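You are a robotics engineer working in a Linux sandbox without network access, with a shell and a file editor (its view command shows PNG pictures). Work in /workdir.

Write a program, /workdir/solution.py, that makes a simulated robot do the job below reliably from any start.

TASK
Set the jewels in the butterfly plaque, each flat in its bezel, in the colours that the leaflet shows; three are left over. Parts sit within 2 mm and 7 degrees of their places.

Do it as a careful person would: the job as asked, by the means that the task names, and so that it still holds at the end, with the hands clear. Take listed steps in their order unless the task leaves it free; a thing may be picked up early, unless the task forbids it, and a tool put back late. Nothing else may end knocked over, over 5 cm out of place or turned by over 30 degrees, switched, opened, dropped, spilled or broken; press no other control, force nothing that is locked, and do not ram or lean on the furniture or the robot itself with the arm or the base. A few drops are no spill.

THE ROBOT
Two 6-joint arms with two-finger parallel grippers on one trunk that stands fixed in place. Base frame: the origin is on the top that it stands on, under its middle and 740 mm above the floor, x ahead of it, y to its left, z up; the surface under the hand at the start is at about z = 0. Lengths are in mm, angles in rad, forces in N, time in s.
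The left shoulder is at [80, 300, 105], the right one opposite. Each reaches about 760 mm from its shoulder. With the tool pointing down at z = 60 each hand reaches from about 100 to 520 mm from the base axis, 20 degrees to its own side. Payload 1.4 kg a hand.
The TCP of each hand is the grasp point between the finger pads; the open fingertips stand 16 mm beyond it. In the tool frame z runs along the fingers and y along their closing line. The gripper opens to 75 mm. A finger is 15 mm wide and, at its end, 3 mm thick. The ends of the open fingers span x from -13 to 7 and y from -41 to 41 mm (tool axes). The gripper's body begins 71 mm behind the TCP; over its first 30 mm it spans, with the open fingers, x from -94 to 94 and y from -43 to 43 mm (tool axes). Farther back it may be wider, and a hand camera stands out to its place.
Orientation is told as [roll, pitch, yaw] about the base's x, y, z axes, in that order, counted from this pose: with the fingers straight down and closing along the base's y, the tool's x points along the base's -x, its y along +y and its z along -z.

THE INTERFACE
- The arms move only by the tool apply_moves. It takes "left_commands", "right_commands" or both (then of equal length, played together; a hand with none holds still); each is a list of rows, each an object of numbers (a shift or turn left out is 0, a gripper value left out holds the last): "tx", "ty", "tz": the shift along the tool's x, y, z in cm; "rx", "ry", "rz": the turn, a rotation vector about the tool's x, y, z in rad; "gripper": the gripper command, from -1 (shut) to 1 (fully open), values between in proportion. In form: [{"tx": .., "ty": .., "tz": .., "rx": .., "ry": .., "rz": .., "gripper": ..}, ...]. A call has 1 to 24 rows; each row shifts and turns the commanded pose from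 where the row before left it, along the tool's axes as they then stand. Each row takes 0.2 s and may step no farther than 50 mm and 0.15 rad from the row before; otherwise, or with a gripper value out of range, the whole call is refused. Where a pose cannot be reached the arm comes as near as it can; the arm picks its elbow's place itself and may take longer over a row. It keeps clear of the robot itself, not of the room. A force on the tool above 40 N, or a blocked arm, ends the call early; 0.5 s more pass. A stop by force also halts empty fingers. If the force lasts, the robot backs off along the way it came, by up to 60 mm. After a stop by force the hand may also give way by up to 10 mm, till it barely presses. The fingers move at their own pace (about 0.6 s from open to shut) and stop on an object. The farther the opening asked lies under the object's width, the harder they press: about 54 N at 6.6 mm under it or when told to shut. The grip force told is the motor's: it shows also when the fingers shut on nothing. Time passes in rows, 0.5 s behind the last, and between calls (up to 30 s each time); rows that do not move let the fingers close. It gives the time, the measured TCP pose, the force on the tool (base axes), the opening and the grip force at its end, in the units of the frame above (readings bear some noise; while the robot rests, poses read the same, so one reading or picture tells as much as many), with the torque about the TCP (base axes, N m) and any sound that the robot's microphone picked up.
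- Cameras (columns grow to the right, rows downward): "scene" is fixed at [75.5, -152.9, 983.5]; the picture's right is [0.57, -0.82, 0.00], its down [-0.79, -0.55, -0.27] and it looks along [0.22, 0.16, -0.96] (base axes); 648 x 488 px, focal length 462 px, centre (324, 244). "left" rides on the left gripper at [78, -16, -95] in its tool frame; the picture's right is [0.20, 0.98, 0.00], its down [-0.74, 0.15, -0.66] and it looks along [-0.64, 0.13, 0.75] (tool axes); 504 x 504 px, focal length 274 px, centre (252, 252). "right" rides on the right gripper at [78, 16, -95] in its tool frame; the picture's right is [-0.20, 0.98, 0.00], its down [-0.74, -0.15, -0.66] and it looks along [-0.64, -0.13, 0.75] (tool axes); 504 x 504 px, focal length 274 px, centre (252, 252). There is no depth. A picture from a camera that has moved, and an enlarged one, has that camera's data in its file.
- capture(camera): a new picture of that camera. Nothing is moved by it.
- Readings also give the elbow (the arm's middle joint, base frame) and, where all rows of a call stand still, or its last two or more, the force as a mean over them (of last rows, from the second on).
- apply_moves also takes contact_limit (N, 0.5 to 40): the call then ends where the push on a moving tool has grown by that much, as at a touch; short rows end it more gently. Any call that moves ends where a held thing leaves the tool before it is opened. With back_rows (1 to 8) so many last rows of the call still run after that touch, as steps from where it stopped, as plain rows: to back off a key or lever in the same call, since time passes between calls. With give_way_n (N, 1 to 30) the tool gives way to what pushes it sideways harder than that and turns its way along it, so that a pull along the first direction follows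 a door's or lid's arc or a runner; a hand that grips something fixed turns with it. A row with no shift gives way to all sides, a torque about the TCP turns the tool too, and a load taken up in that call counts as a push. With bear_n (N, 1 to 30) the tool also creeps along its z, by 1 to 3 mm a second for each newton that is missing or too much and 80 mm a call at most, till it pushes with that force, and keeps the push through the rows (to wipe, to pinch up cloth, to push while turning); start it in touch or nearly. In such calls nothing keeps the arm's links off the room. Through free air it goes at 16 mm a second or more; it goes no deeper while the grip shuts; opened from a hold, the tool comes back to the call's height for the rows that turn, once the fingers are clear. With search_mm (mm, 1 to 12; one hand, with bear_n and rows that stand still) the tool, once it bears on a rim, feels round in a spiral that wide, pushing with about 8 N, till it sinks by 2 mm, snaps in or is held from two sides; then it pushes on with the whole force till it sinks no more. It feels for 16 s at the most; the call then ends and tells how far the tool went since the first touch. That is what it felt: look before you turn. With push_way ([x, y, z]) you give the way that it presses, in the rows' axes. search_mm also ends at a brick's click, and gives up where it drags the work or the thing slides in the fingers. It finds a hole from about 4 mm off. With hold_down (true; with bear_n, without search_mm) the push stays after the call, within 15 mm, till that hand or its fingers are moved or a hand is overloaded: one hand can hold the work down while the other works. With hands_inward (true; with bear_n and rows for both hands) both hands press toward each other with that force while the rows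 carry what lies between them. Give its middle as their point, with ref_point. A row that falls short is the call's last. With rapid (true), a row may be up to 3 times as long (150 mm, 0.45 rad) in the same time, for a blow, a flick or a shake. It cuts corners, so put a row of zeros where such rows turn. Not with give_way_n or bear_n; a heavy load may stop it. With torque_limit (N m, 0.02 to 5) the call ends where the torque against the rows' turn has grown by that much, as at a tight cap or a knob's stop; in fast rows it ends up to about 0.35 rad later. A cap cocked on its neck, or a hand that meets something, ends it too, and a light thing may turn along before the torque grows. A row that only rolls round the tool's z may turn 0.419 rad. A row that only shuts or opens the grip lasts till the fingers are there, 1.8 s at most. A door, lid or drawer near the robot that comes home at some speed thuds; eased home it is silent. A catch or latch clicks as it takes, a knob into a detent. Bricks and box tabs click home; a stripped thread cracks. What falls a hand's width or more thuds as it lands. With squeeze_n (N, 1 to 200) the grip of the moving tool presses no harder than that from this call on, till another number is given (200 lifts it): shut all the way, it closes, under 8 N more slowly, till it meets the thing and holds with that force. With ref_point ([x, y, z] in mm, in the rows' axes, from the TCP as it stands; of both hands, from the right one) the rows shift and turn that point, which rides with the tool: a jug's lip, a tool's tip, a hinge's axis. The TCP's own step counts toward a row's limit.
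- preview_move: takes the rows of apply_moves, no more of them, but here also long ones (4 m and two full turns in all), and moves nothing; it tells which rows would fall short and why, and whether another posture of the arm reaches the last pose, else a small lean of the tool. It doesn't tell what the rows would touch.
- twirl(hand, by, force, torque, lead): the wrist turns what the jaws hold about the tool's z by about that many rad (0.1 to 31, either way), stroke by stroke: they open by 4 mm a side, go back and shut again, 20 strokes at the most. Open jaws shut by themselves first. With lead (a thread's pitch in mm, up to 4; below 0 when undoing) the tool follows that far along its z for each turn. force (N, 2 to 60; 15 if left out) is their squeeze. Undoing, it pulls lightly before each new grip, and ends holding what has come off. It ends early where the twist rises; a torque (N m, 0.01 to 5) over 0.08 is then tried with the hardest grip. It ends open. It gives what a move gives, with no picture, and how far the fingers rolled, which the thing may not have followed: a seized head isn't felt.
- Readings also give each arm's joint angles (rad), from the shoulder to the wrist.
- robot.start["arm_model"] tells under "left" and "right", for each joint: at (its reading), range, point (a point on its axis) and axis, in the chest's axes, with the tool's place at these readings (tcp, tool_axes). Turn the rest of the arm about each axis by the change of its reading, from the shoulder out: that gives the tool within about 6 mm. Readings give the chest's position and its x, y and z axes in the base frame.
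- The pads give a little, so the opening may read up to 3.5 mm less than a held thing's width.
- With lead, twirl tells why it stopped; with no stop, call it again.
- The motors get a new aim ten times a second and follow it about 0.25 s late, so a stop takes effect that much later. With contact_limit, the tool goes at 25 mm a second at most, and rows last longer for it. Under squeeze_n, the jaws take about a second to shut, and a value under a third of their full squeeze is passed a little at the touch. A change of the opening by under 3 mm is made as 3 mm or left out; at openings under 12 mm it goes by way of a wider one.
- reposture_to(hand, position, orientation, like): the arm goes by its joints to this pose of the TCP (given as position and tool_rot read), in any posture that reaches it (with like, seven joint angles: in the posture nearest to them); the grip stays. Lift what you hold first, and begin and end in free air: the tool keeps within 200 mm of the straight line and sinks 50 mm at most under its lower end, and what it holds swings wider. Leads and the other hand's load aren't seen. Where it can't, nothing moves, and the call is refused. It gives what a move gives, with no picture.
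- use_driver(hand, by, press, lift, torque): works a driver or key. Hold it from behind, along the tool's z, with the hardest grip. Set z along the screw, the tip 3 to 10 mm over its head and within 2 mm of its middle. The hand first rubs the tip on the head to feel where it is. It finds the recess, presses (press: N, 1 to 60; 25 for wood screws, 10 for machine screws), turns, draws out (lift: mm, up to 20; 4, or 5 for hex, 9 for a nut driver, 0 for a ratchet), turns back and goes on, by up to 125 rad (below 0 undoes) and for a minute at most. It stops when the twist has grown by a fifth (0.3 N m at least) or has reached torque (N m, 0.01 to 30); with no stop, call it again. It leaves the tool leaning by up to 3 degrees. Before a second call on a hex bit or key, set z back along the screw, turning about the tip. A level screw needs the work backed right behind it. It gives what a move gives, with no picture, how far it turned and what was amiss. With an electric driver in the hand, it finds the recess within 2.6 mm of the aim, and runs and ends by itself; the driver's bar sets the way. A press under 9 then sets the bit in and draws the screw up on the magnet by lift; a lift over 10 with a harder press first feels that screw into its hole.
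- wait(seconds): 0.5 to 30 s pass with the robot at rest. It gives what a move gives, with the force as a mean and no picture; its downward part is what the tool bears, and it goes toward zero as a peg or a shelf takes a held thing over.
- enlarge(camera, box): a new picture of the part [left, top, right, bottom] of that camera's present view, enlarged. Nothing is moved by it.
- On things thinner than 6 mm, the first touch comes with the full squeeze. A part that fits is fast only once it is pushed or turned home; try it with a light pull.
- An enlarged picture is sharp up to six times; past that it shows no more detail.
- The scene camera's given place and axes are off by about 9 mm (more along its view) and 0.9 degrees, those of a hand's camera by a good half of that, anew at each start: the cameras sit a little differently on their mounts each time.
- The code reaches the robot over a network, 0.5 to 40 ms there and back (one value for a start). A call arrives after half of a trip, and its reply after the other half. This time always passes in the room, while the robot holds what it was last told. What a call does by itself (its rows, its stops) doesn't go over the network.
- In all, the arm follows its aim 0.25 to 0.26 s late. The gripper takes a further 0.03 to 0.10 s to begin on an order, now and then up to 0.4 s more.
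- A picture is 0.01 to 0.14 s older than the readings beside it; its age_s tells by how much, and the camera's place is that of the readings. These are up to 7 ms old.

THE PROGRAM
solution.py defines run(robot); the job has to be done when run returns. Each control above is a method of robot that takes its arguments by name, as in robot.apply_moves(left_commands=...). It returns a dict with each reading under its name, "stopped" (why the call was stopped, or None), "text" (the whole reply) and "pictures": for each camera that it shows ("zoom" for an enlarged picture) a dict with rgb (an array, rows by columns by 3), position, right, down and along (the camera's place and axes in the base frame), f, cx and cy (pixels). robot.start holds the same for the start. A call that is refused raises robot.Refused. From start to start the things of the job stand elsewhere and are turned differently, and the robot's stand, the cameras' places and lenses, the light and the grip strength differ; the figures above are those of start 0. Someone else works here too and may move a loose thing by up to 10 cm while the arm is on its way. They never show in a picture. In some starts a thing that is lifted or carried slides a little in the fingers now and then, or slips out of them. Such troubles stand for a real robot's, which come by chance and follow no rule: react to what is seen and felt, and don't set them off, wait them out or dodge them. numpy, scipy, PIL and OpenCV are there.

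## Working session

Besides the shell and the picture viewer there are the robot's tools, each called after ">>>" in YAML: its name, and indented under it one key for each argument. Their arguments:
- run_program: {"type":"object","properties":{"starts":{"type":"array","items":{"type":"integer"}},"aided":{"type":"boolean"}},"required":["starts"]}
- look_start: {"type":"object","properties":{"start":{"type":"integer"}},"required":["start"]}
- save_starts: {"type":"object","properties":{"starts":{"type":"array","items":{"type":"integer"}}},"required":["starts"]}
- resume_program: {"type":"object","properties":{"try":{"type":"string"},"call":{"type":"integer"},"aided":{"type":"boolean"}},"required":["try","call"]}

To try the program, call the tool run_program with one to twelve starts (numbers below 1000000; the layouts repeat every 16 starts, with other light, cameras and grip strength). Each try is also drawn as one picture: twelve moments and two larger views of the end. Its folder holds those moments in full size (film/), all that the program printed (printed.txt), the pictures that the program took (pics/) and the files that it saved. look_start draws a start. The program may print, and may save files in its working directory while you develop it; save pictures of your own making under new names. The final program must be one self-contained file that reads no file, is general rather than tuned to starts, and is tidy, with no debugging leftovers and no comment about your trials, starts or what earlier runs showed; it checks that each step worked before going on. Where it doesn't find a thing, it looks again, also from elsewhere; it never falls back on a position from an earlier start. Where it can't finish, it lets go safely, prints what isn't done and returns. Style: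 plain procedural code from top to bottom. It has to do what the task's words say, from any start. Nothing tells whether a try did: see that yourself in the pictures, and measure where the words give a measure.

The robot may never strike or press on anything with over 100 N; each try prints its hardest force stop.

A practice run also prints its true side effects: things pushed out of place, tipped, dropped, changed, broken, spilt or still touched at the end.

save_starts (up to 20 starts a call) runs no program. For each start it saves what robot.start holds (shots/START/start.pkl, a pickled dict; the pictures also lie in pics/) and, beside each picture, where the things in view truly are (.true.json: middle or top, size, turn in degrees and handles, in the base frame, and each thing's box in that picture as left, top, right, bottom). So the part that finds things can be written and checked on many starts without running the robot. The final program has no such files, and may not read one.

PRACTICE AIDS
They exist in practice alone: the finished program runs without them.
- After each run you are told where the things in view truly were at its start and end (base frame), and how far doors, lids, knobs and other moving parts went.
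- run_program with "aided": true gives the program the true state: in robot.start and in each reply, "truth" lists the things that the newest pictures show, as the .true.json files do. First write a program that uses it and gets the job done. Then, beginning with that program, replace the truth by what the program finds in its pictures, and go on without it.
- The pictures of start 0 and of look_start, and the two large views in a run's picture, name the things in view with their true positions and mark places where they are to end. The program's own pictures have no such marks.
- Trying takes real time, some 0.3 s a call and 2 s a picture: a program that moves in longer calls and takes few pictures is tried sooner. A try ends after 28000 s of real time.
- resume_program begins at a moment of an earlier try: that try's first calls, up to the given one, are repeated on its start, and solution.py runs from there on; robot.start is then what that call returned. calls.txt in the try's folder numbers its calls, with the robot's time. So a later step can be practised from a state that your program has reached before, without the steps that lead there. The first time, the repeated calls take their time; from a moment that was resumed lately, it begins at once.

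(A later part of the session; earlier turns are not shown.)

```bash
cd /workdir && cat src/50_arms.py src/60_calibration.py
```

```text
# ---------------------------------------------------------------- the arms
# A hand's frame lies between its fingertips, with z up the fingers and y along their closing line.
# The joints are: turn, shoulder, elbow, wrist pitch, wrist roll, hand turn.

SHOULDERS = {"left": np.array([60.0, 300.0, 105.0]), "right": np.array([60.0, -300.0, 105.0])}
UPPER_ARM, FOREARM, WRIST, FINGERTIPS = 264.0, np.array([245.0, 0.0, 60.0]), 74.0, np.array([-41.5, 0.0, -182.3])
JOINT_LOW = np.array([-2.58, -1.536, -1.535, -3.106, -1.536, -2.059])
JOINT_HIGH = np.array([2.58, 2.059, 1.483, -0.035, 1.536, 2.059])
ELBOW_STRETCHED = -1.0  # beyond this, a few millimetres more are out of reach
JOINT_FRICTION = np.array([5.0, 8.0, 8.0, 5.0, 5.5, 6.0]) / 1000  # how far a sliding joint trails its command
JOINT_GIVE = np.array([4.0, 2.0, 2.0, 4.0, 3.0, 2.5]) / 1000  # the motion over which that builds up
TCP = pose((-2.5, 0, 16), np.diag([-1.0, 1.0, -1.0]))
CAMERA_MOUNTS = {side: pose((-80.5, -16 * sign, 111), rot_z(np.pi / 2 + 0.2043 * sign) @ rot_x(2.425))
                 for side, sign in (("left", 1), ("right", -1))}
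FINGER_SECTIONS = [(0, -5, 5, 3), (22, -7, 15, 6.5), (62, -12, 32, 22)]  # height, from x, to x, thickness
MAX_OPENING = 75.0
CAMERA_POINT, CAMERA_CLEAR = (-80.5, 0, 111), 100.0  # points of the hand, and how far they keep from the arm's foot
BODY_POINT, BODY_CLEAR = (0, 0, 87), 135.0

# What the readings don't tell: the pose of the arm's foot, offsets and sag of its joints, the camera's seat.
MODEL_SPREAD = np.r_[35, 35, 6, 0.025, 0.025, 0.08, 0.001, 0.015, 0.015, 0.06, 0.05, 0.06, [0.01] * 6, [5] * 3, [0.01] * 3]


class Setback(Exception):
    """A step did not work; the job goes on from a fresh look."""


def forward(q):
    turn = rot_z(q[0])
    pitch = turn @ rot_y(q[1] + q[2] + q[3])
    wrist = turn @ ([20, 0, 0] + rot_y(q[1])[:, 2] * UPPER_ARM + rot_y(q[1] + q[2]) @ FOREARM) - pitch[:, 2] * WRIST
    axes = pitch @ rot_x(q[4]) @ rot_z(q[5])
    return pose(wrist + axes @ FINGERTIPS, axes)


def backward(T):
    """Joints for a pose of the hand; they are not finite where it lies out of reach."""
    wrist = T[:3, 3] - T[:3, :3] @ FINGERTIPS
    turn = np.arctan2(wrist[1], wrist[0])
    axes = rot_z(-turn) @ T[:3, :3]
    pitch = np.arctan2(axes[0, 2], axes[2, 2])
    out, up = np.hypot(*wrist[:2]) - 20 + WRIST * np.sin(pitch), wrist[2] + WRIST * np.cos(pitch)
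    forearm = np.linalg.norm(FOREARM)
    cosine = (out ** 2 + up ** 2 - UPPER_ARM ** 2 - forearm ** 2) / (2 * UPPER_ARM * forearm)
    bend = np.arccos(cosine) if abs(cosine) < 1 else np.nan
    shoulder = np.arctan2(out, up) - np.arctan2(forearm * np.sin(bend), UPPER_ARM + forearm * np.cos(bend))
    elbow = bend - np.arctan2(FOREARM[0], FOREARM[2])
    return np.array([turn, shoulder, elbow, pitch - shoulder - elbow, -np.arcsin(axes[1, 2]), np.arctan2(axes[1, 0], axes[1, 1])])


def joint_margin(q):
    return np.minimum(q - JOINT_LOW, JOINT_HIGH - q).min() if np.isfinite(q).all() else -1.0


def read_hand(reply, side):
    axes = Rotation.from_euler("xyz", reply[side + "_tool_rot"]).as_matrix() @ TCP[:3, :3]
    return pose(reply[side + "_position"], axes) @ inverse(TCP)


def read_joints(reply, side):
    return backward(pose(-SHOULDERS[side]) @ read_hand(reply, side))


def make_arm(robot, side):
    joints = read_joints(robot.start, side)
    return SimpleNamespace(
        robot=robot, side=side, outward=np.sign(SHOULDERS[side][1]), joints=joints, command=joints, droop=np.zeros(6),
        opening=robot.start[side + "_width"], force=0.0, held=None, parked=False)


def joint_errors(model, q):
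    return model[6:12] + model[12:18] * [q[0], np.sin(q[1]), np.cos(q[1] + q[2]), np.sin(q[1:4].sum()), q[4], q[5]]


def foot_of(arm, model):
    return pose(SHOULDERS[arm.side]) @ from_vector(model[:6])


def hand_of(arm, model=None):
    model = arm.model if model is None else model
    return foot_of(arm, model) @ forward(arm.joints + joint_errors(model, arm.joints))


def mount_of(arm, model=None):
    return CAMERA_MOUNTS[arm.side] @ from_vector((arm.model if model is None else model)[18:])


def camera_of(arm):
    return hand_of(arm) @ mount_of(arm)


def joints_for(arm, hand):
    true = backward(inverse(foot_of(arm, arm.model)) @ hand)
    return true - joint_errors(arm.model, true - joint_errors(arm.model, true))


def fingers_of(arm):
    """The fingers and the gripper's body as convex parts in the camera's frame."""
    sections = [[[(x, side * (arm.opening / 2 + y), height) for x in (near, far) for y in (0, thickness)]
                 for height, near, far, thickness in FINGER_SECTIONS] for side in (1, -1)]
    parts = [finger[k] + finger[k + 1] for finger in sections for k in range(len(finger) - 1)]
    body = [(x, y, z) for x in (-14, 40) for y in (-62, 62) for z in (62, 110)]
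    return [carry(inverse(mount_of(arm)), part) for part in parts + [body]]


def learn(arm, misfit, noise):
    """Updates the arm's model by an observation, unless it is too surprising. The true model has no misfit."""
    model, doubt = arm.model, arm.doubt
    for _ in range(2):
        now = misfit(model)
        slopes = np.array([misfit(model + step) - now for step in np.diag(MODEL_SPREAD * 1e-4)]).T / (MODEL_SPREAD * 1e-4)
        weight = np.linalg.inv(slopes @ doubt @ slopes.T + np.diag(noise ** 2))
        surprise = now + slopes @ (arm.model - model)
        model = arm.model - doubt @ slopes.T @ weight @ surprise
    if surprise @ weight @ surprise > 45:
        return False
    arm.model, arm.doubt = model, doubt - doubt @ slopes.T @ weight @ slopes @ doubt
    arm.doubt[:18, :18] += np.diag((0.01 * MODEL_SPREAD[:18]) ** 2)
    return True


def rows_between(a, b):
    """Rows that lead the tool from one joint command to another."""
    step = to_vector(inverse(forward(a) @ TCP) @ forward(b) @ TCP)
    if np.linalg.norm(step[:3]) > 48 or np.linalg.norm(step[3:]) > 0.145:
        return rows_between(a, (a + b) / 2) + rows_between((a + b) / 2, b)
    return [dict(zip(("tx", "ty", "tz", "rx", "ry", "rz"), (step / [10, 10, 10, 1, 1, 1]).tolist()))]


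def send(arm, rows, **options):
    """Plays rows and takes the readings. A stop leaves the command where the arm stands."""
    for first in range(0, len(rows), 24):
        try:
            reply = arm.robot.apply_moves(**{arm.side + "_commands": rows[first:first + 24]}, **options)
        except arm.robot.Refused as refusal:
            arm.command = arm.joints
            raise Setback(f"the {arm.side} arm refused a move: {refusal}")
        arm.joints, arm.opening = read_joints(reply, arm.side), reply[arm.side + "_width"]
        arm.force = np.linalg.norm(reply[arm.side + "_wrist_force"])
        if reply["stopped"] or "out of reach" in reply["text"]:
            arm.command = arm.joints
            raise Setback(f"the {arm.side} arm stopped: {reply['stopped'] or 'out of reach'}")


def from_foot(hand, point):
    """How far a point of the hand lies from the arm's first axis. The hand's pose is told from the shoulder."""
    return np.linalg.norm(carry(hand, point)[:2])


def joint_path(start, goal, step):
    """Joints from start to goal. The height changes evenly, the camera passes clear of the foot, and the end is gentle."""
    a, b = forward(start), forward(goal)
    length = max(np.linalg.norm(b[:3, 3] - a[:3, 3]), 200 * abs(goal - start).max(), 250 * abs(goal - start)[[0, 5]].sum())
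    count = int(length / step) + 1
    shares = np.r_[np.arange(1, count) / count, [1 - 0.25 / count] * int(length > 8), 1]
    path, clear = [], min(CAMERA_CLEAR, from_foot(a, CAMERA_POINT), from_foot(b, CAMERA_POINT))
    for share in shares:
        q = start + (goal - start) * share
        hand = forward(q)
        hand[2, 3] = a[2, 3] + (b[2, 3] - a[2, 3]) * share
        hand[:2, 3] += unit(hand[:2, 3]) * 1.3 * max(clear - from_foot(hand, CAMERA_POINT), 0)
        path.append(backward(hand) if joint_margin(backward(hand)) > 0.03 else q)
    return path


def dragged(drag, before, q):
    """How far friction holds the joints back once they have moved. The shoulder rubs harder when it leans out."""
    friction = JOINT_FRICTION * [1, 1 + max(np.sin(q[1]), 0), 1, 1, 1, 1]
    drag = np.clip(drag, -friction, friction)
    return drag + (np.sign(q - before) * friction - drag) * (1 - np.exp(-abs(q - before) / JOINT_GIVE))


def move(arm, hand, step=30.0, touching=False):
    """Moves the hand to a pose. The commands lead by what friction and weight hold each joint back.

    A free move also measures the weight's share; a hand that is touching something cannot."""
    goal = joints_for(arm, hand)
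    if joint_margin(goal) < 0.02:
        raise Setback(f"the {arm.side} arm cannot reach the place")
    path = [arm.joints] + joint_path(arm.joints, goal, step)
    commands, drag = [arm.command], arm.command - arm.joints - arm.droop
    for before, q in zip(path, path[1:]):
        drag = dragged(drag, before, q)
        commands.append(np.clip(q + arm.droop + drag, JOINT_LOW + 0.005, JOINT_HIGH - 0.005))
    arm.command, arm.parked = commands[-1], False
    send(arm, [row for a, b in zip(commands, commands[1:]) for row in rows_between(a, b)])
    if not touching:
        lag = arm.command - arm.joints - arm.droop
        surprise = lag - dragged(lag, path[max(len(path) - 3, 0)], arm.joints)
        arm.droop = arm.droop + surprise * np.clip(abs(surprise).max() / 0.04, 0.25, 0.8)


def settle(arm, hand, within=1.5, step=30.0):
    """Moves till the readings show the hand near a pose. It does not push on where something is in the way."""
    droop = arm.droop
    for attempt in range(5):
        move(arm, hand, step)
        if np.linalg.norm(hand_of(arm)[:3, 3] - hand[:3, 3]) < within + 0.25 * attempt:
            break
        if attempt > 0 and arm.force > 7:
            arm.droop = droop
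            raise Setback(f"something is in the {arm.side} hand's way")


def set_fingers(arm, opening, **options):
    send(arm, [{"gripper": float(np.clip(2 * opening / MAX_OPENING - 1, -1, 1))}, {}], **options)


# ---------------------------------------------------------------- where things are

TRAVEL_HEIGHT, MAST_CLEAR = 62.0, 110.0
NEAR, FAR = np.array([[5, 5, 3, 0.015, 0.015, 0.02], [22, 22, 12, 0.06, 0.06, 0.08]])  # how far off the plaque may seem
VIEW_NOISE = np.array([0.9, 0.9, 0.6, 0.004, 0.004, 0.004])  # the play of the gears, which no reading shows
VIEWPOINTS = [(80, 0.9, (60, 0)), (80, -0.9, (-60, 0)), (70, 0, (0, 40)), (70, 0, (0, -40)), (70, 0.5, (-40, 0)),
              (70, -0.5, (40, 0)), (90, 1.3, (0, 0)), (90, -1.3, (0, 0))]  # height, turn of the hand, aim on the plaque


def upright_hand(arm, radius, bearing, height, turn=0.0, pitch=0.0):
    """A pose of the hand, told from the arm's foot."""
    place = SHOULDERS[arm.side] * [1, 1, 0] + rot_z(bearing) @ [radius, 0, height]
    return pose(place, rot_z(bearing) @ rot_y(pitch) @ rot_z(turn))


def bearing_of(arm, place):
    offset = place[:2] - SHOULDERS[arm.side][:2]
    return np.linalg.norm(offset), np.arctan2(offset[1], offset[0])


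def room_for(arm, hand):
    """How easily the arm takes a pose: above 0 it is within its joints' ranges and clear of the robot."""
    q = joints_for(arm, hand)
    if joint_margin(q) < 0:
        return -1.0
    told = forward(q)
    gaps = [from_foot(told, CAMERA_POINT) - CAMERA_CLEAR, from_foot(told, BODY_POINT) - BODY_CLEAR]
    gaps += [np.linalg.norm((carry(told, point) + SHOULDERS[arm.side])[:2]) - MAST_CLEAR for point in (CAMERA_POINT, (0, 0, 0))]
    return min(joint_margin(q) - 0.06, q[2] - ELBOW_STRETCHED, min(gaps) / 200)


def lift(arm):
    """Raises the hand straight up, or by the shoulder alone where the arm is too far stretched for that."""
    hand = hand_of(arm)
    rise = TRAVEL_HEIGHT - hand[2, 3]
    if rise > 8:
        goal = raised(hand, rise)
        if joint_margin(joints_for(arm, goal)) < 0.03:
            radius, bearing = bearing_of(arm, hand[:3, 3])
            shoulder = pose(SHOULDERS[arm.side], rot_z(bearing))
            goal = shoulder @ pose(axes=rot_y(-rise / radius)) @ inverse(shoulder) @ hand
        move(arm, goal, 15.0)


def park(job, arm):
    """Swings an arm outward, just as far as it takes to leave the plaque free."""
    if not arm.parked:
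        swing = 0 if job.plaque is None else np.arcsin(np.clip((arm.outward * job.plaque[1, 3] + 40) / 250, 0, 0.85))
        lift(arm)
        move(arm, upright_hand(arm, 250, arm.outward * swing, TRAVEL_HEIGHT if arm.held else 100))
        arm.parked = job.plaque is not None


def travel(job, arm, hand):
    """Goes to a pose above the things on the table, with the other arm out of the way."""
    for other in job.arms:
        if other is not arm:
            park(job, other)
    lift(arm)
    settle(arm, hand, within=5.0)


def look_at(job, arm, place):
    """Holds the camera high, with a place on the table in the part of its view that the fingers leave free."""
    radius, bearing = bearing_of(arm, np.array(place))
    pitch = np.clip(0.3 - np.arctan2(radius - 170, 250), -0.7, 0.2)
    hands = [upright_hand(arm, 220 - 120 * pitch, bearing, height - 220 * pitch, pitch=pitch) for height in (140, 120, 100, 80)]
    travel(job, arm, max(hands, key=lambda hand: min(room_for(arm, hand), 0.02)))


def free_arms(job, place):
    """The arms that hold nothing, the one nearest to a place first."""
    return sorted((arm for arm in job.arms if not arm.held), key=lambda arm: bearing_of(arm, np.array(place))[0])


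def fit_plaque(arm, picture, expected, spreads):
    """The plaque's pose in a hand camera's frame, sought ever farther from where it is expected; or None."""
    for spread in spreads:
        X = track_plaque(picture, expected if spread is None else catch_plaque(picture, expected, spread), fingers_of(arm))
        if X is not None:
            return X
    return None


def find_plaque(job):
    """Looks for the plaque from above: where it was, and then across the table. Returns the arm that saw it."""
    for place in ([] if job.plaque is None else [job.plaque[:2, 3]]) + [(280, y) for y in (50, 250, -150)]:
        for arm in free_arms(job, place):
            look_at(job, arm, place)
            guess = inverse(camera_of(arm)) @ guess_plaque(take_picture(job.robot, arm.side), camera_of(arm))
            X = fit_plaque(arm, picture_of(job.robot, arm.side, carry(guess, plaque_corners(25))), guess, [FAR / 2, FAR, NEAR])
            if X is not None:
                job.plaque = levelled(camera_of(arm) @ X, PLAQUE_TOP)
                for other in job.arms:
                    other.parked = False
                return arm
    raise Setback("the plaque is nowhere to be seen")


def see_plaque(job, arm, spreads):
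    """The plaque's pose as a hand camera shows it. It corrects the arm's model, or the plaque's place if that changed."""
    expected = inverse(camera_of(arm)) @ job.plaque
    X = fit_plaque(arm, picture_of(job.robot, arm.side, carry(expected, plaque_corners(45))), expected, spreads)
    if X is None:
        return None

    def misfit(model):
        return to_vector(inverse(hand_of(arm, model)) @ job.plaque @ inverse(mount_of(arm, model) @ X))

    noise = VIEW_NOISE * max(np.linalg.norm(X[:3, 3]) / 220, 1)
    if not learn(arm, misfit, noise):
        if not job.calibrated or tilt_of(camera_of(arm) @ X) > 0.05:
            return None
        job.plaque = levelled(camera_of(arm) @ X, PLAQUE_TOP)
        learn(arm, misfit, noise)
    return camera_of(arm) @ X


def find_fingertip(picture, pixel):
    """The end of a dark finger that points up into a bright part of the picture, near a pixel."""
    level, scale = blurred(picture["rgb"].max(-1), 1.0), picture["f"] / 140
    rows, columns = np.indices(level.shape)
    window = (abs(columns - pixel[0]) < 16 * scale) & (abs(rows - pixel[1]) < 14 * scale)
    dark, bright = np.percentile(level[window], [4, 70])
    mask = cv2.morphologyEx(((level < 0.65 * dark + 0.35 * bright) & window).astype(np.uint8), cv2.MORPH_OPEN, disc(1.2 * scale))
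    labels = ndimage.label(mask)[0]
    finger = labels == np.bincount(labels[labels > 0], minlength=2)[1:].argmax() + 1
    if bright < 1.6 * dark or finger.sum() < 10 * scale ** 2 or rows[finger].min() < pixel[1] - 13 * scale:
        return None
    top = rows[finger].min()
    return np.array([columns[finger & (rows < top + 0.7 * scale)].mean(), top - 0.5])


def see_fingertips(arm, sightings):
    """Adds where the camera shows each open fingertip. Once two views agree on both, it learns how the camera sits."""
    tips = np.array([(FINGER_SECTIONS[0][1], side * (arm.opening / 2 + 1.8), 0) for side in (1, -1)])
    for tip, rays in zip(carry(inverse(mount_of(arm)), tips), sightings):
        picture = picture_of(arm.robot, arm.side, [tip])
        pixel = find_fingertip(picture, project(picture, tip))
        if pixel is not None:
            rays.append(ray_of(picture, pixel))
    agreed = [[(a + b) / 2 for a, b in combinations(rays, 2) if np.linalg.norm(a - b) < 0.003] for rays in sightings]

    def misfit(model):
        seen = carry(inverse(mount_of(arm, model)), tips)
        return (seen / seen[:, 2:] - [np.median(rays, 0) for rays in agreed])[:, :2].ravel() * 140

    return all(agreed) and learn(arm, misfit, np.full(4, 0.3))


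def view_plaque(job, arm, height, turn, shift):
    """Looks at the plaque from close by, if possible behind the fingertips. Returns whether it fitted the arm's model."""
    radius, bearing = bearing_of(arm, carry(job.plaque, [*shift, 0]))
    for pitch, short in [(0, 0), (0, -35), (-0.2, 0), (0, 35), (-0.2, 35), (-0.4, 0), (-0.4, 40), (-0.55, 40),
                         (-0.55, 90), (-0.55, 140), (-0.55, 190)]:
        hand = upright_hand(arm, radius - short, bearing, PLAQUE_TOP, turn, pitch)
        way = hand[:3, :3] @ CAMERA_MOUNTS[arm.side][:3, 3]
        hand[:3, 3] += way * (height - PLAQUE_TOP) / way[2]
        if room_for(arm, hand) > 0.02:
            travel(job, arm, hand)
            return see_plaque(job, arm, [FAR, FAR / 2, FAR * 1.6]) is not None
    return False


def view_from_above(job, arm):
    look_at(job, arm, job.plaque[:2, 3])
    return see_plaque(job, arm, [FAR, FAR / 2, FAR * 1.6]) is not None


def learn_arm(job, arm):
    """Looks at the plaque and the fingertips from several sides, to learn where the hand truly is."""
    views, tips_seen, sightings = view_from_above(job, arm), False, ([], [])
    for count, (height, turn, shift) in enumerate(VIEWPOINTS):
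        if count - views < 3 and view_plaque(job, arm, height if views else 100, turn, shift):
            views += 1
            tips_seen = tips_seen or see_fingertips(arm, sightings)
            if views >= 4 and tips_seen:
                return
    raise Setback(f"the views of the {arm.side} hand camera do not agree")


def calibrate(job):
    """Finds the plaque and learns both arms' models. The first view is repeated to tell that the plaque lay still."""
    for arm in job.arms:
        arm.model, arm.doubt = np.zeros(len(MODEL_SPREAD)), np.diag(MODEL_SPREAD ** 2)
    first = find_plaque(job)
    learn_arm(job, first)
    foot = foot_of(first, first.model)
    shift = pose(SHOULDERS[first.side]) @ inverse(levelled(foot, SHOULDERS[first.side][2]))
    job.plaque, first.model[:6] = shift @ job.plaque, to_vector(pose(-SHOULDERS[first.side]) @ shift @ foot)
    learn_arm(job, next(arm for arm in job.arms if arm is not first))
    if not view_from_above(job, first):
        raise Setback("the plaque did not lie still")
    job.calibrated = True
```

```bash
cd /workdir && cat src/65_leaflet.py src/70_survey.py src/80_planning.py
```

```text
# ---------------------------------------------------------------- the leaflet

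BEZEL_MIDDLES = np.array([carry(seat, [*SHAPES[bezel[0]].outline.mean(0), 0])[:2] for bezel, seat in zip(BEZELS, SEATS)])


def colourful_places(picture, count):
    """Pixels around which many different colours lie close together, the most varied first."""
    colours = picture["colours"]
    variety = sum(np.tanh(blurred((abs(colours) > 0.2) & (hue_gap(np.angle(colours), hue) < 0.3), 12) * 100)
                  for hue in np.linspace(-np.pi, np.pi, 12, endpoint=False))
    return [pixel for pixel, _ in peaks(variety, 35, count)]


def match_drawing(picture):
    """Finds the drawing of the finished plaque. Returns the hue that it shows in each bezel, or None."""
    blobs = coloured_blobs(picture, 6)
    blobs = sorted(blobs, key=lambda blob: -cv2.contourArea(blob.outline))[:70]
    if len(blobs) < len(BEZELS):
        return None
    middles = np.array([blob.middle for blob in blobs])
    areas = np.array([cv2.contourArea(blob.outline) for blob in blobs])
    corners = np.c_[BEZEL_MIDDLES, np.ones(len(BEZELS))]
    triples = np.indices([len(blobs)] * 3).reshape(3, -1).T
    maps = np.linalg.inv(corners[[0, 3, 4]]) @ middles[triples]
    squares = -np.linalg.det(maps[:, :2])
    plausible = (abs(np.log(areas[triples] / np.maximum(330 * squares, 1e-3)[:, None])) < 1).all(1)
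    plausible &= (maps[:, :2] ** 2).sum((1, 2)) < 3.5 * squares
    if not plausible.any():
        return None
    maps, scales = maps[plausible], np.sqrt(squares[plausible])
    gaps, nearest = cKDTree(middles).query(corners @ maps)
    gaps /= scales[:, None]
    best = np.minimum(gaps, 14).sum(1).argmin()
    close = gaps[best] < 14
    if close.sum() < len(BEZELS) - 1:
        return None
    drawn = cv2.findHomography(BEZEL_MIDDLES[close], middles[nearest[best]][close])[0]
    pixels = cv2.perspectiveTransform(BEZEL_MIDDLES[:, None] + np.vstack([[0, 0], ellipse(6, 2.5, 2.5), ellipse(12, 5, 5)]), drawn)
    errors = np.linalg.norm(pixels[:, 0] - middles[nearest[best]], axis=1) / scales[best]
    colours = (sample(picture["colours"].real, pixels) + 1j * sample(picture["colours"].imag, pixels)).mean(1)
    if errors[close].max() > 5 or abs(colours).min() < 0.18 or abs(np.exp(1j * np.angle(colours)).mean()) > 0.6:
        return None
    return np.angle(colours)


def leaflet_hues(robot, camera):
    for pixel in colourful_places(take_picture(robot, camera), 6):
        hues = match_drawing(take_picture(robot, camera, [pixel], 122))
        if hues is not None:
            return hues
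    return None


def read_leaflet(job):
    """The hue for each bezel. Where the scene camera cannot make them out, the hand cameras look behind the plaque."""
    job.hues = leaflet_hues(job.robot, "scene")
    for aside in (0, -150, 150):
        place = job.plaque[:2, 3] + [330, aside]
        for arm in free_arms(job, place):
            if job.hues is None:
                look_at(job, arm, place)
                job.hues = leaflet_hues(job.robot, arm.side)


# ---------------------------------------------------------------- finding the jewels

# How far off a jewel's pose may be:
RESTING, FALLEN, IN_HAND = np.array([[2, 2, 3, 0.04, 0.04, 0.1], [2, 2, 3, 0.15, 0.15, 0.12], [3, 3, 3, 0.08, 0.08, 0.08]])


def from_plaque(job, place):
    """How far a place lies outside the plaque's edge; below 0 it lies on the plaque."""
    return (abs(carry(inverse(job.plaque), place)[:2]) - PLAQUE_HALF).max()


def pose_of(job, jewel):
    return jewel.pose if jewel.seat is None else job.plaque @ SEATS[jewel.seat]


def identify(job, arm, place, hue, within):
    """Looks closely for a jewel of a colour near a place."""
    camera = camera_of(arm)
    picture = picture_of(job.robot, arm.side, carry(inverse(camera), ring(pose(place), within + 24, 0)))
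    spots = [spot for spot in jewel_spots(picture, camera) if hue_gap(spot.hue, hue) < 0.25]
    if not spots:
        return None
    spot = min(spots, key=lambda spot: np.linalg.norm(on_level(picture, camera, spot.middle, place[2]) - place))
    on_plaque = from_plaque(job, place) < 0
    floor, spread = (PLAQUE_TOP + BEZEL_HEIGHT / 2, FALLEN) if on_plaque else (TRAY_FLOOR, RESTING)
    matches = sorted((match_outline(picture, camera, spot, shape, floor) for shape in SHAPES.values()), key=lambda match: match[0])
    best = (0.2, None)
    for misfit, shape, T in matches[:3]:
        jewel = SimpleNamespace(shape=shape, hue=spot.hue, seat=None, inspected=False)
        if misfit < matches[0][0] + 0.6 and apart(T, pose(place)) < within:
            score, X = find_jewel(picture, jewel, inverse(camera) @ T, spread, fingers_of(arm))
            jewel.pose = camera @ X
            best = max(best, (score - 0.1 * misfit, jewel), key=lambda fit: fit[0])
    return best[1]


def note_jewels(job, arm, index=None):
    """Adds the loose jewels beside the plaque to the known ones; or those for one bezel, wherever they lie."""
    camera, picture = camera_of(arm), take_picture(job.robot, arm.side)
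    for spot in jewel_spots(picture, camera):
        on_plaque = from_plaque(job, spot.place) < 15
        place = on_level(picture, camera, spot.middle, PLAQUE_TOP + 12) if on_plaque else spot.place
        wanted = not on_plaque if index is None else hue_gap(job.hues[index], spot.hue) < 0.4
        known = any(apart(pose_of(job, jewel), pose(place)) < 20 and hue_gap(jewel.hue, spot.hue) < 0.3 for jewel in job.jewels)
        around = carry(inverse(camera), ring(pose(place), 16, 0))
        clear = in_picture(picture, project(picture, around), 3).all() and not behind_fingers(fingers_of(arm), around).any()
        if wanted and clear and not known and apart(camera, pose(place)) < 1.5 * camera[2, 3]:
            jewel = identify(job, arm, place, spot.hue, 14)
            if jewel and (index is None or fits(job, jewel, index)):
                job.jewels.append(jewel)


def forget(job, jewel):
    job.jewels = [other for other in job.jewels if other is not jewel]


def forget_around(job, T):
    """Something was moved near a place, maybe a whole tray: what lay loose there has to be found anew."""
    job.jewels = [jewel for jewel in job.jewels if jewel.seat is not None or apart(jewel.pose, T) > 250]
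    job.vacated = [place for place in job.vacated if apart(place, T) > 250]
    job.last_missed = T[:2, 3]


def fits(job, jewel, index):
    return jewel.shape.name == BEZELS[index][0] and hue_gap(jewel.hue, job.hues[index]) < 0.4


def fitting_jewels(job, index):
    return [jewel for jewel in job.jewels if jewel.seat is None and fits(job, jewel, index)]


def empty_bezels(job):
    return [index for index in range(len(BEZELS)) if all(jewel.seat != index for jewel in job.jewels)]


def beside_plaque(job, aside, distances):
    """Each arm, with places to look at on its own side of the plaque."""
    return [(arm, (x, job.plaque[1, 3] + arm.outward * aside)) for arm in job.arms for x in distances]


def survey_trays(job):
    for arm, place in beside_plaque(job, 280, (420, 280, 150)):
        look_at(job, arm, place)
        note_jewels(job, arm)


def search_jewels(job, index):
    """Loose jewels for a bezel. While fewer are known than the plaque still needs, it looks from place to place."""
    needed = sum(BEZELS[other][0] == BEZELS[index][0] and hue_gap(job.hues[other], job.hues[index]) < 0.4 for other in empty_bezels(job))
    views = [(arm, job.last_missed) for arm in free_arms(job, job.last_missed)]
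    views += beside_plaque(job, 230, (330, 180, 520)) + beside_plaque(job, 0, (180, 330, 520)) + beside_plaque(job, 340, (400, 220))
    for arm, place in views:
        if len(fitting_jewels(job, index)) < needed:
            look_at(job, arm, place)
            note_jewels(job, arm, index)
    return fitting_jewels(job, index)


# ---------------------------------------------------------------- choosing the hand and the grip

GRIP_HEIGHT = 6.2  # of the fingertips over a jewel's base: above the bezel's rim, on the jewel's upright sides
PITCHES = (0, -0.12, 0.12, -0.24, 0.24, -0.36, 0.36, -0.48, 0.48)
CLEARANCE = 8.0  # between an open finger and the jewel


def grips_of(shape):
    """Poses of the hand in the jewel's frame, with the jewel's width there and a cost."""
    return [SimpleNamespace(width=width, spoilt=False, cost=3 * abs(pitch) + 6 * pitch ** 2 + 0.02 * width,
                            hand=pose((shape.grip_x, 0, GRIP_HEIGHT + 4.5 * abs(pitch)), rot_z(yaw) @ rot_y(pitch)))
            for yaw, width in shape.grips for pitch in PITCHES]


def alike_poses(shape, T):
    """The poses in which a jewel looks the same."""
    return [T @ flat_pose(0, 0, 0, 2 * np.pi * k / shape.folds) for k in range(shape.folds)]


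def finger_gap(job, jewel, hand, width):
    """How near the opened fingers come to other jewels."""
    fingers = carry(hand, [(x, side * (width / 2 + y), 0) for x in (-6, 0, 7) for y in (2, CLEARANCE + 4) for side in (1, -1)])
    others = [carry(pose_of(job, other), other.shape.edge_points[::3]) for other in job.jewels
              if other is not jewel and apart(pose_of(job, other), hand) < 65]
    return np.linalg.norm(np.vstack(others)[:, None, :2] - fingers[:, :2], axis=-1).min() if others else 50.0


def best_stance(job, arm, jewel, T, grip):
    """The easiest way for an arm to have a jewel at the pose T: its cost, and the one of the alike poses to take."""
    best = (np.inf, None)
    for alike in alike_poses(jewel.shape, T):
        hand = alike @ grip.hand
        room = room_for(arm, hand)
        if room > 0:
            room = min(room, room_for(arm, raised(hand, TRAVEL_HEIGHT - hand[2, 3])))
        if room > 0:
            cost = 0.12 * joints_for(arm, hand)[5] ** 2 + 3 * max(0.2 - room, 0) + bearing_of(arm, hand[:3, 3])[0] / 1000
            cost += 0.5 * max(5 - finger_gap(job, jewel, hand, grip.width), 0) ** 2
            best = min(best, (cost, alike), key=lambda stance: stance[0])
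    return best


def best_transfer(job, jewel, start, goal, limit=np.inf):
    """The best arm and grip to take a jewel up at one pose and, if a goal is given, to set it down there."""
    best = SimpleNamespace(cost=limit, arm=None)
    for grip in sorted(grips_of(jewel.shape), key=lambda grip: grip.cost):
        for arm in job.arms:
            if grip.cost < best.cost:
                cost, alike = best_stance(job, arm, jewel, start, grip)
                if goal is not None and cost + grip.cost < best.cost:
                    cost += best_stance(job, arm, jewel, goal, grip)[0]
                if cost + grip.cost < best.cost:
                    best = SimpleNamespace(cost=cost + grip.cost, arm=arm, grip=grip, jewel=jewel, start=alike)
    return best


def resting_places(job, jewel):
    """Free places for a jewel: where jewels were taken from the trays, and the bare table beside and before the plaque."""
    others = [pose_of(job, other) for other in job.jewels if other is not jewel]
    table = [pose((x, y, 0)) for x in range(140, int(job.plaque[0, 3]) + 100, 50) for y in range(-350, 351, 50)]
    table = [T for T in table if 45 < from_plaque(job, T[:3, 3]) < 160
             and all(apart(T, other) > 110 for other in job.vacated + [other.pose for other in job.jewels if other.seat is None])]
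    return [T for T in job.vacated + table if from_plaque(job, T[:3, 3]) > 35 and all(apart(T, other) > 50 for other in others)]


def best_relay(job, arm, goal):
    """Where to set down the held jewel, if possible so that it can be taken anew and brought to the goal."""
    best, jewel = (np.inf, None), arm.held
    turns = max(12 // jewel.shape.folds, 1)
    for place in resting_places(job, jewel):
        for turn in range(turns):
            T = flat_pose(*place[:3, 3], 2 * np.pi * turn / turns / jewel.shape.folds)
            cost, alike = best_stance(job, arm, jewel, T, arm.grip)
            cost += apart(T, hand_of(arm)) / 1000
            if cost < best[0] and goal is not None:
                cost += best_transfer(job, jewel, T, goal, min(best[0] - cost, 6.0)).cost + 1e-6
            best = min(best, (cost, alike), key=lambda relay: relay[0])
    return best[1]
```

```bash
cd /workdir && cat src/85_handling.py src/90_job.py; cat dev/rec.py dev/x4.py
```

```text
# ---------------------------------------------------------------- taking and setting

SQUEEZE = 20.0


def nearest_alike(shape, T, model):
    return min(alike_poses(shape, T), key=lambda alike: abs(yaw_of(inverse(model) @ alike)))


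def go_above(job, arm, hand):
    travel(job, arm, raised(hand, TRAVEL_HEIGHT - hand[2, 3]))


def see_jewel(arm, jewel, T, spread):
    """Measures a jewel near the pose T with a hand camera. Returns its pose, or None."""
    X = inverse(camera_of(arm)) @ T
    picture = picture_of(arm.robot, arm.side, ring(X, abs(jewel.shape.outline).max() + 10))
    tries = []
    for widening in (1, 2.5, 4):
        tries.append(find_jewel(picture, jewel, X, spread * np.minimum(widening, [2, 2, 2, 4, 4, 4]), fingers_of(arm)))
        score, found = max(tries, key=lambda fit: fit[0])
        if score > 0.4:
            break
    return nearest_alike(jewel.shape, camera_of(arm) @ found, T) if score > 0.28 else None


def is_empty(arm):
    return arm.opening < 8


def see_held(arm):
    """Measures how the jewel sits between the fingers. A grip that would not get it into a bezel is spoilt."""
    if is_empty(arm):
        raise Setback("the jewel is not between the fingers")
    T = see_jewel(arm, arm.held, hand_of(arm) @ inverse(arm.grip.hand), IN_HAND)
    if T is not None:
        arm.grip.hand = inverse(T) @ hand_of(arm)
    fingertips = carry(arm.grip.hand, [(x, y * arm.opening / 2, 0) for x in (-5, 5) for y in (-1, 1)])
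    if T is None or tilt_of(arm.grip.hand) > 0.7 or fingertips[:, 2].min() < 1.5:
        arm.grip.spoilt = True


def pick(job, plan):
    """Takes up a jewel, after the hand camera has shown the fingers at its sides."""
    arm, jewel, grip = plan.arm, plan.jewel, plan.grip
    set_fingers(arm, MAX_OPENING)
    go_above(job, arm, plan.start @ grip.hand)
    seen = identify(job, arm, carry(plan.start, [0, 0, 11]), jewel.hue, 28)
    if seen is None or seen.shape is not jewel.shape:
        forget_around(job, plan.start)
        survey_trays(job)
        raise Setback("the jewel is not where it was")
    T = jewel.pose = nearest_alike(jewel.shape, seen.pose, plan.start)
    if abs(yaw_of(inverse(plan.start) @ T)) > 0.3:
        raise Setback("the jewel lies turned")
    set_fingers(arm, grip.width + 2 * CLEARANCE)
    settle(arm, raised(T @ grip.hand, 18), within=2.5)
    for attempt in range(6):
        settle(arm, (levelled(T, T[2, 3]) if tilt_of(T) < 0.06 else T) @ grip.hand, within=1.5, step=10.0)
        T = see_jewel(arm, jewel, T, RESTING * [1.5, 1.5, 1, 1, 1, 1])
        if T is None:
            raise Setback("the jewel is not between the open fingers")
        jewel.pose = T
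        error = to_vector(inverse(T @ grip.hand) @ hand_of(arm))
        error[2] = hand_of(arm)[2, 3] - (T @ grip.hand)[2, 3]
        if (abs(error) < np.array([2.0, 2.5, 1.6, 0.06, 0.06, 0.06]) * (1 + 0.1 * attempt)).all():
            break
    else:
        raise Setback("the fingers do not come to the jewel's sides")
    arm.held, arm.grip = jewel, grip
    set_fingers(arm, 0, squeeze_n=SQUEEZE)
    if from_plaque(job, T[:3, 3]) > 35 and all(apart(T, place) > 30 for place in job.vacated):
        job.vacated.append(T)
    move(arm, raised(hand_of(arm), 15), 10.0)
    see_held(arm)


def let_go(arm):
    """Opens the fingers just clear of the jewel, and raises them off it."""
    jewel, arm.held = arm.held, None
    jewel.pose = hand_of(arm) @ inverse(arm.grip.hand)
    set_fingers(arm, arm.opening + 11)
    move(arm, raised(hand_of(arm), 16), 5.0)


def see_seat(job, arm, index, model, spreads):
    """The pose in which a jewel, turned about like the model, lies in a bezel, as the hand camera shows it."""
    plaque = see_plaque(job, arm, spreads)
    if plaque is None:
        find_plaque(job)
    if plaque is None or apart(plaque @ SEATS[index], model) > 15 or abs(yaw_of(inverse(plaque) @ job.plaque)) > 0.1:
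        raise Setback("the plaque is not where it was")
    return nearest_alike(SHAPES[BEZELS[index][0]], plaque @ SEATS[index], model)


def misplacement(shape, T, seat):
    """How far a jewel is from its seat: sideways at its worst corner, and upward at its lowest and its highest."""
    corners = at_height(shape.outline, 0)
    offsets = carry(inverse(nearest_alike(shape, seat, T)) @ T, corners) - corners
    return np.linalg.norm(offsets[:, :2], axis=1).max(), offsets[:, 2].min(), offsets[:, 2].max()


def see_misplacement(job, arm, index, seat, anew):
    """The seat, and how far aside of it and above it the held jewel is. With anew, the grip is measured too."""
    seat = see_seat(job, arm, index, seat, [None, NEAR, FAR])
    if anew:
        see_held(arm)
    if arm.grip.spoilt:
        raise Setback("the jewel has shifted in the fingers")
    aside, _, top = misplacement(arm.held.shape, hand_of(arm) @ inverse(arm.grip.hand), seat)
    return seat, aside, top


def sink(job, arm, index, seat):
    """Lines the jewel up over the rim and lowers it. Returns the seat, and whether the jewel went in."""
    for look in range(5):
        settle(arm, raised(seat, BEZEL_HEIGHT + 3) @ arm.grip.hand, within=1.0, step=6.0)
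        seat, aside, top = see_misplacement(job, arm, index, seat, look == 0)
        if aside < 1.1 + 0.15 * look and top < BEZEL_HEIGHT + 6:
            break
    for deep_enough in (1.4, 2.2, 2.8):
        move(arm, raised(seat, -1.5) @ arm.grip.hand, 3.0, touching=True)
        seat, aside, top = see_misplacement(job, arm, index, seat, True)
        if top < deep_enough and aside < 2.0:
            return seat, True
    return seat, False


def is_seated(job, arm, jewel, index):
    """Looks whether a jewel lies flat in a bezel, and notes where it is."""
    seat = see_seat(job, arm, index, job.plaque @ SEATS[index], [None, NEAR, FAR])
    T, jewel.seat = see_jewel(arm, jewel, seat, IN_HAND), None
    jewel.pose = seat if T is None else T
    aside, bottom, top = misplacement(jewel.shape, jewel.pose, seat)
    if T is not None and aside < 1.6 and top < 1.8 and top - bottom < 1.8:
        jewel.seat = index
    return jewel.seat is not None


def set_in_bezel(job, arm, index, seat):
    jewel = arm.held
    go_above(job, arm, seat @ arm.grip.hand)
    seat = see_misplacement(job, arm, index, seat, True)[0]
    settle(arm, raised(seat, 18) @ arm.grip.hand, within=2.0)
    for _ in range(4):
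        seat, sunk = sink(job, arm, index, seat)
        if sunk:
            break
    else:
        arm.grip.spoilt = True
        raise Setback("the jewel does not sink into its bezel")
    let_go(arm)
    if not is_seated(job, arm, jewel, index):
        raise Setback("the jewel does not lie flat in its bezel")


def set_down(job, arm, T):
    """Sets the held jewel down at a free place."""
    if T is None:
        raise Setback("there is no free place for the jewel")
    go_above(job, arm, T @ arm.grip.hand)
    see_held(arm)
    settle(arm, raised(T, 10) @ arm.grip.hand, within=2.5)
    move(arm, raised(T, -3) @ arm.grip.hand, 3.0, touching=True)
    let_go(arm)


# ---------------------------------------------------------------- the job

DIRECT_LIMIT = 5.0  # beyond this cost a jewel is rather set down on the way and taken anew


def advance(job, index):
    """Takes the next step toward filling a bezel. Returns False if there is no jewel for it."""
    seat = job.plaque @ SEATS[index]
    for arm in job.arms:
        if arm.held:
            cost, alike = best_stance(job, arm, arm.held, seat, arm.grip)
            if not fits(job, arm.held, index):
                set_down(job, arm, best_relay(job, arm, None))
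            elif cost < DIRECT_LIMIT and not arm.grip.spoilt:
                set_in_bezel(job, arm, index, alike)
            else:
                set_down(job, arm, best_relay(job, arm, seat))
            return True
    jewels = search_jewels(job, index)
    plans = [best_transfer(job, jewel, jewel.pose, seat, DIRECT_LIMIT) for jewel in jewels]
    if not any(plan.arm for plan in plans):
        plans = [best_transfer(job, jewel, jewel.pose, None) for jewel in jewels]
    if not any(plan.arm for plan in plans):
        return False
    pick(job, min(plans, key=lambda plan: plan.cost))
    return True


def recover(job):
    """After a setback: raises the hands. A jewel that has left the fingers has to be found anew."""
    for arm in job.arms:
        if arm.held and is_empty(arm):
            job.last_missed = (arm.held.pose[:2, 3] + hand_of(arm)[:2, 3]) / 2
            forget(job, arm.held)
            arm.held = None
        lift(arm)
        if not arm.held:
            set_fingers(arm, MAX_OPENING)


def attempt(job, step, *arguments):
    """Takes a step. After a setback it recovers, and returns None."""
    try:
        return step(job, *arguments)
    except Setback as setback:
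        print(f"Setback: {setback}")
    for _ in range(3):
        try:
            return recover(job)
        except Setback as setback:
            print(f"Setback: {setback}")


def fill(job, index):
    for _ in range(16):
        if index not in empty_bezels(job) or attempt(job, advance, index) is False:
            break


def inspect(job, jewel):
    """Looks once more at a jewel that was set."""
    plan = best_transfer(job, jewel, pose_of(job, jewel), None)
    if plan.arm is None:
        return True
    set_fingers(plan.arm, MAX_OPENING)
    go_above(job, plan.arm, plan.start @ plan.grip.hand)
    return is_seated(job, plan.arm, jewel, jewel.seat)


def put_away(job, arm):
    if arm.held:
        set_down(job, arm, best_relay(job, arm, None))
    park(job, arm)
    return True


def run(robot):
    job = SimpleNamespace(robot=robot, arms=[make_arm(robot, side) for side in SHOULDERS], plaque=None, calibrated=False,
                          hues=None, jewels=[], vacated=[], last_missed=(300, 0))
    for _ in range(5):
        if not job.calibrated:
            attempt(job, calibrate)
    for _ in range(2):
        if job.calibrated and job.hues is None:
            attempt(job, read_leaflet)
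    for _ in range(3):
        if job.hues is not None and empty_bezels(job):
            attempt(job, survey_trays)
            for index in empty_bezels(job):
                fill(job, index)
            for jewel in 2 * list(job.jewels):
                if jewel.seat is not None and not jewel.inspected:
                    jewel.inspected = attempt(job, inspect, jewel)
    for arm in job.arms:
        attempt(job, put_away, arm) or attempt(job, put_away, arm)
    for index in empty_bezels(job):
        print(f"Not done: the {BEZELS[index][0]} at {BEZELS[index][1:3]} on the plaque")


# ---- dev recorder
import pickle, time, traceback
LOG = []
STATE = dict(call=0, t=0)
def _slim(v):
    if isinstance(v, dict) and "rgb" in v:
        return {k: x for k, x in v.items() if k not in ("rgb", "colours")}
    if isinstance(v, SimpleNamespace):
        d = vars(v)
        if "edge_points" in d: return d["name"]
        if "arms" in d: return dict(plaque=d.get("plaque"))
        return {k: _slim(x) for k, x in d.items() if k not in ("robot", "picture", "doubt")}
    if isinstance(v, (list, tuple)): return [_slim(x) for x in v]
    if isinstance(v, np.ndarray): return v.copy()
    if isinstance(v, (int, float, str, bool, type(None), np.generic)): return v
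    return None
class _Robot:
    def __init__(s, r): s.r = r; s.start = r.start; s.Refused = r.Refused
    def __getattr__(s, name):
        def call(**kw):
            STATE["call"] += 1
            if STATE["call"] > STATE.get("cap", 1100): raise RuntimeError("call cap")
            r = getattr(s.r, name)(**kw)
            STATE["t"] = r.get("t", STATE["t"])
            for p in r.get("pictures", {}).values(): p["call"] = STATE["call"]; p["camera"] = kw.get("camera")
            LOG.append(dict(kind=name, call=STATE["call"], kw=kw, r={k: v for k, v in r.items() if k != "pictures" and (k != "text" or r.get("stopped") or "out of reach" in v)}))
            return r
        return call
def _wrap(name):
    f = globals()[name]
    def g(*a, **k):
        e = dict(kind=name, call=STATE["call"], t=STATE["t"], args=_slim(a)); LOG.append(e)
        try:
            r = f(*a, **k)
        except Setback as x:
            e["error"] = str(x); raise
        e.update(result=_slim(r), end=STATE["call"], after=_slim(a[:2])); return r
    globals()[name] = g
for _n in ("track_plaque see_plaque find_jewel see_jewel see_held move set_fingers pick set_in_bezel set_down misplacement identify "
           "fit_plaque see_fingertips find_fingertip calibrate find_plaque note_jewels fill read_leaflet leaflet_hues match_drawing check_plaque see_seat inspect recover is_seated plaque_has_moved let_go").split():
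    if _n in globals(): _wrap(_n)
_print = print
def print(*a): _print(STATE['call'], *[str(x)[:400] for x in a])
_run = run
def run(robot):
    t0 = time.time()
    try:
        _run(_Robot(robot))
    except Exception:
        traceback.print_exc(); print(traceback.format_exc()[-400:])
    print("calls", STATE["call"], "robot time", STATE["t"], "real", round(time.time() - t0), "cpu", round(time.process_time()))
    pickle.dump(LOG, open("log.pkl", "wb"))


def _job(robot):
    job = SimpleNamespace(robot=robot, arms=[make_arm(robot, side) for side in SHOULDERS], plaque=None, calibrated=False,
                          hues=None, jewels=[], vacated=[], last_missed=(300, 0), tried=[])
    for _ in range(3):
        if not job.calibrated: attempt(job, calibrate)
    attempt(job, read_leaflet); attempt(job, survey_trays)
    return job
def _drop(job, jewel, rng, where):
    plan = best_transfer(job, jewel, jewel.pose, None)
    if plan.arm is None: return None
    pick(job, plan); arm = plan.arm
    for _ in range(200):
        p = carry(job.plaque, [rng.uniform(-95, 95), rng.uniform(-65, 65), 0]) if where else jewel.pose[:3, 3] + [rng.uniform(-15, 15), -arm.outward * rng.uniform(0, 60), 0]
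        r, b = bearing_of(arm, p)
        hand = upright_hand(arm, r, b, rng.uniform(62, 85), rng.uniform(-1, 1), rng.uniform(-0.6, 0.5)) @ pose(axes=rot_x(rng.choice([-1, 1]) * rng.uniform(0.2, 0.8)))
        if room_for(arm, hand) > 0.03 and carry(hand, [(x, y, 87) for x in (-94, 94) for y in (-62, 62)])[:, 2].min() > 50: break
    else:
        hand = raised(hand_of(arm), 40); p = hand[:3, 3]
    travel(job, arm, hand); set_fingers(arm, 75); arm.held = None; forget(job, jewel); job.last_missed = p[:2]
    move(arm, raised(hand_of(arm), 20))
    return arm, p
def _run(robot):
    job = _job(robot); rng = np.random.default_rng(int(abs(job.plaque[0, 3]) * 1000))
    jewels = [job.jewels[i] for i in rng.permutation(len(job.jewels))]; hues = []
    for k, jewel in enumerate(jewels):
        if len(hues) >= 8 or any(hue_gap(h, jewel.hue) < 0.2 for h in hues): continue
        hues.append(jewel.hue)
        got = attempt(job, _drop, jewel, rng, len(hues) % 2)
        if not got: continue
        arm, p = got
        def look(job, arm):
            look_at(job, arm, p[:2]); camera = camera_of(arm); wide = take_picture(robot, arm.side)
            things = [t for t in LOG[-1]["r"]["truth"] if jewel.shape.name in t["name"]]
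            near = min(things, key=lambda t: np.linalg.norm(np.array(t["centre"])[:2] - p[:2]))
            c = np.array(near["centre"], float); zoom = picture_of(robot, arm.side, carry(inverse(camera), ring(pose(c), 45, 0)))
            LOG.append(dict(kind="drop", call=STATE["call"], wide=_slim(wide), zoom=_slim(zoom), camera=camera, shape=jewel.shape.name, hue=jewel.hue, truth=near, p=p, plaque=job.plaque, arm=_slim(arm), fingers=fingers_of(arm), jewels=_slim(job.jewels)))
            return near
        for a in free_arms(job, p): near = attempt(job, look, a)
        print(near and near["name"], near and near["centre"], near and near["tilt"], "moved", near and round(np.linalg.norm(np.array(near["centre"])[:2] - p[:2])))
```

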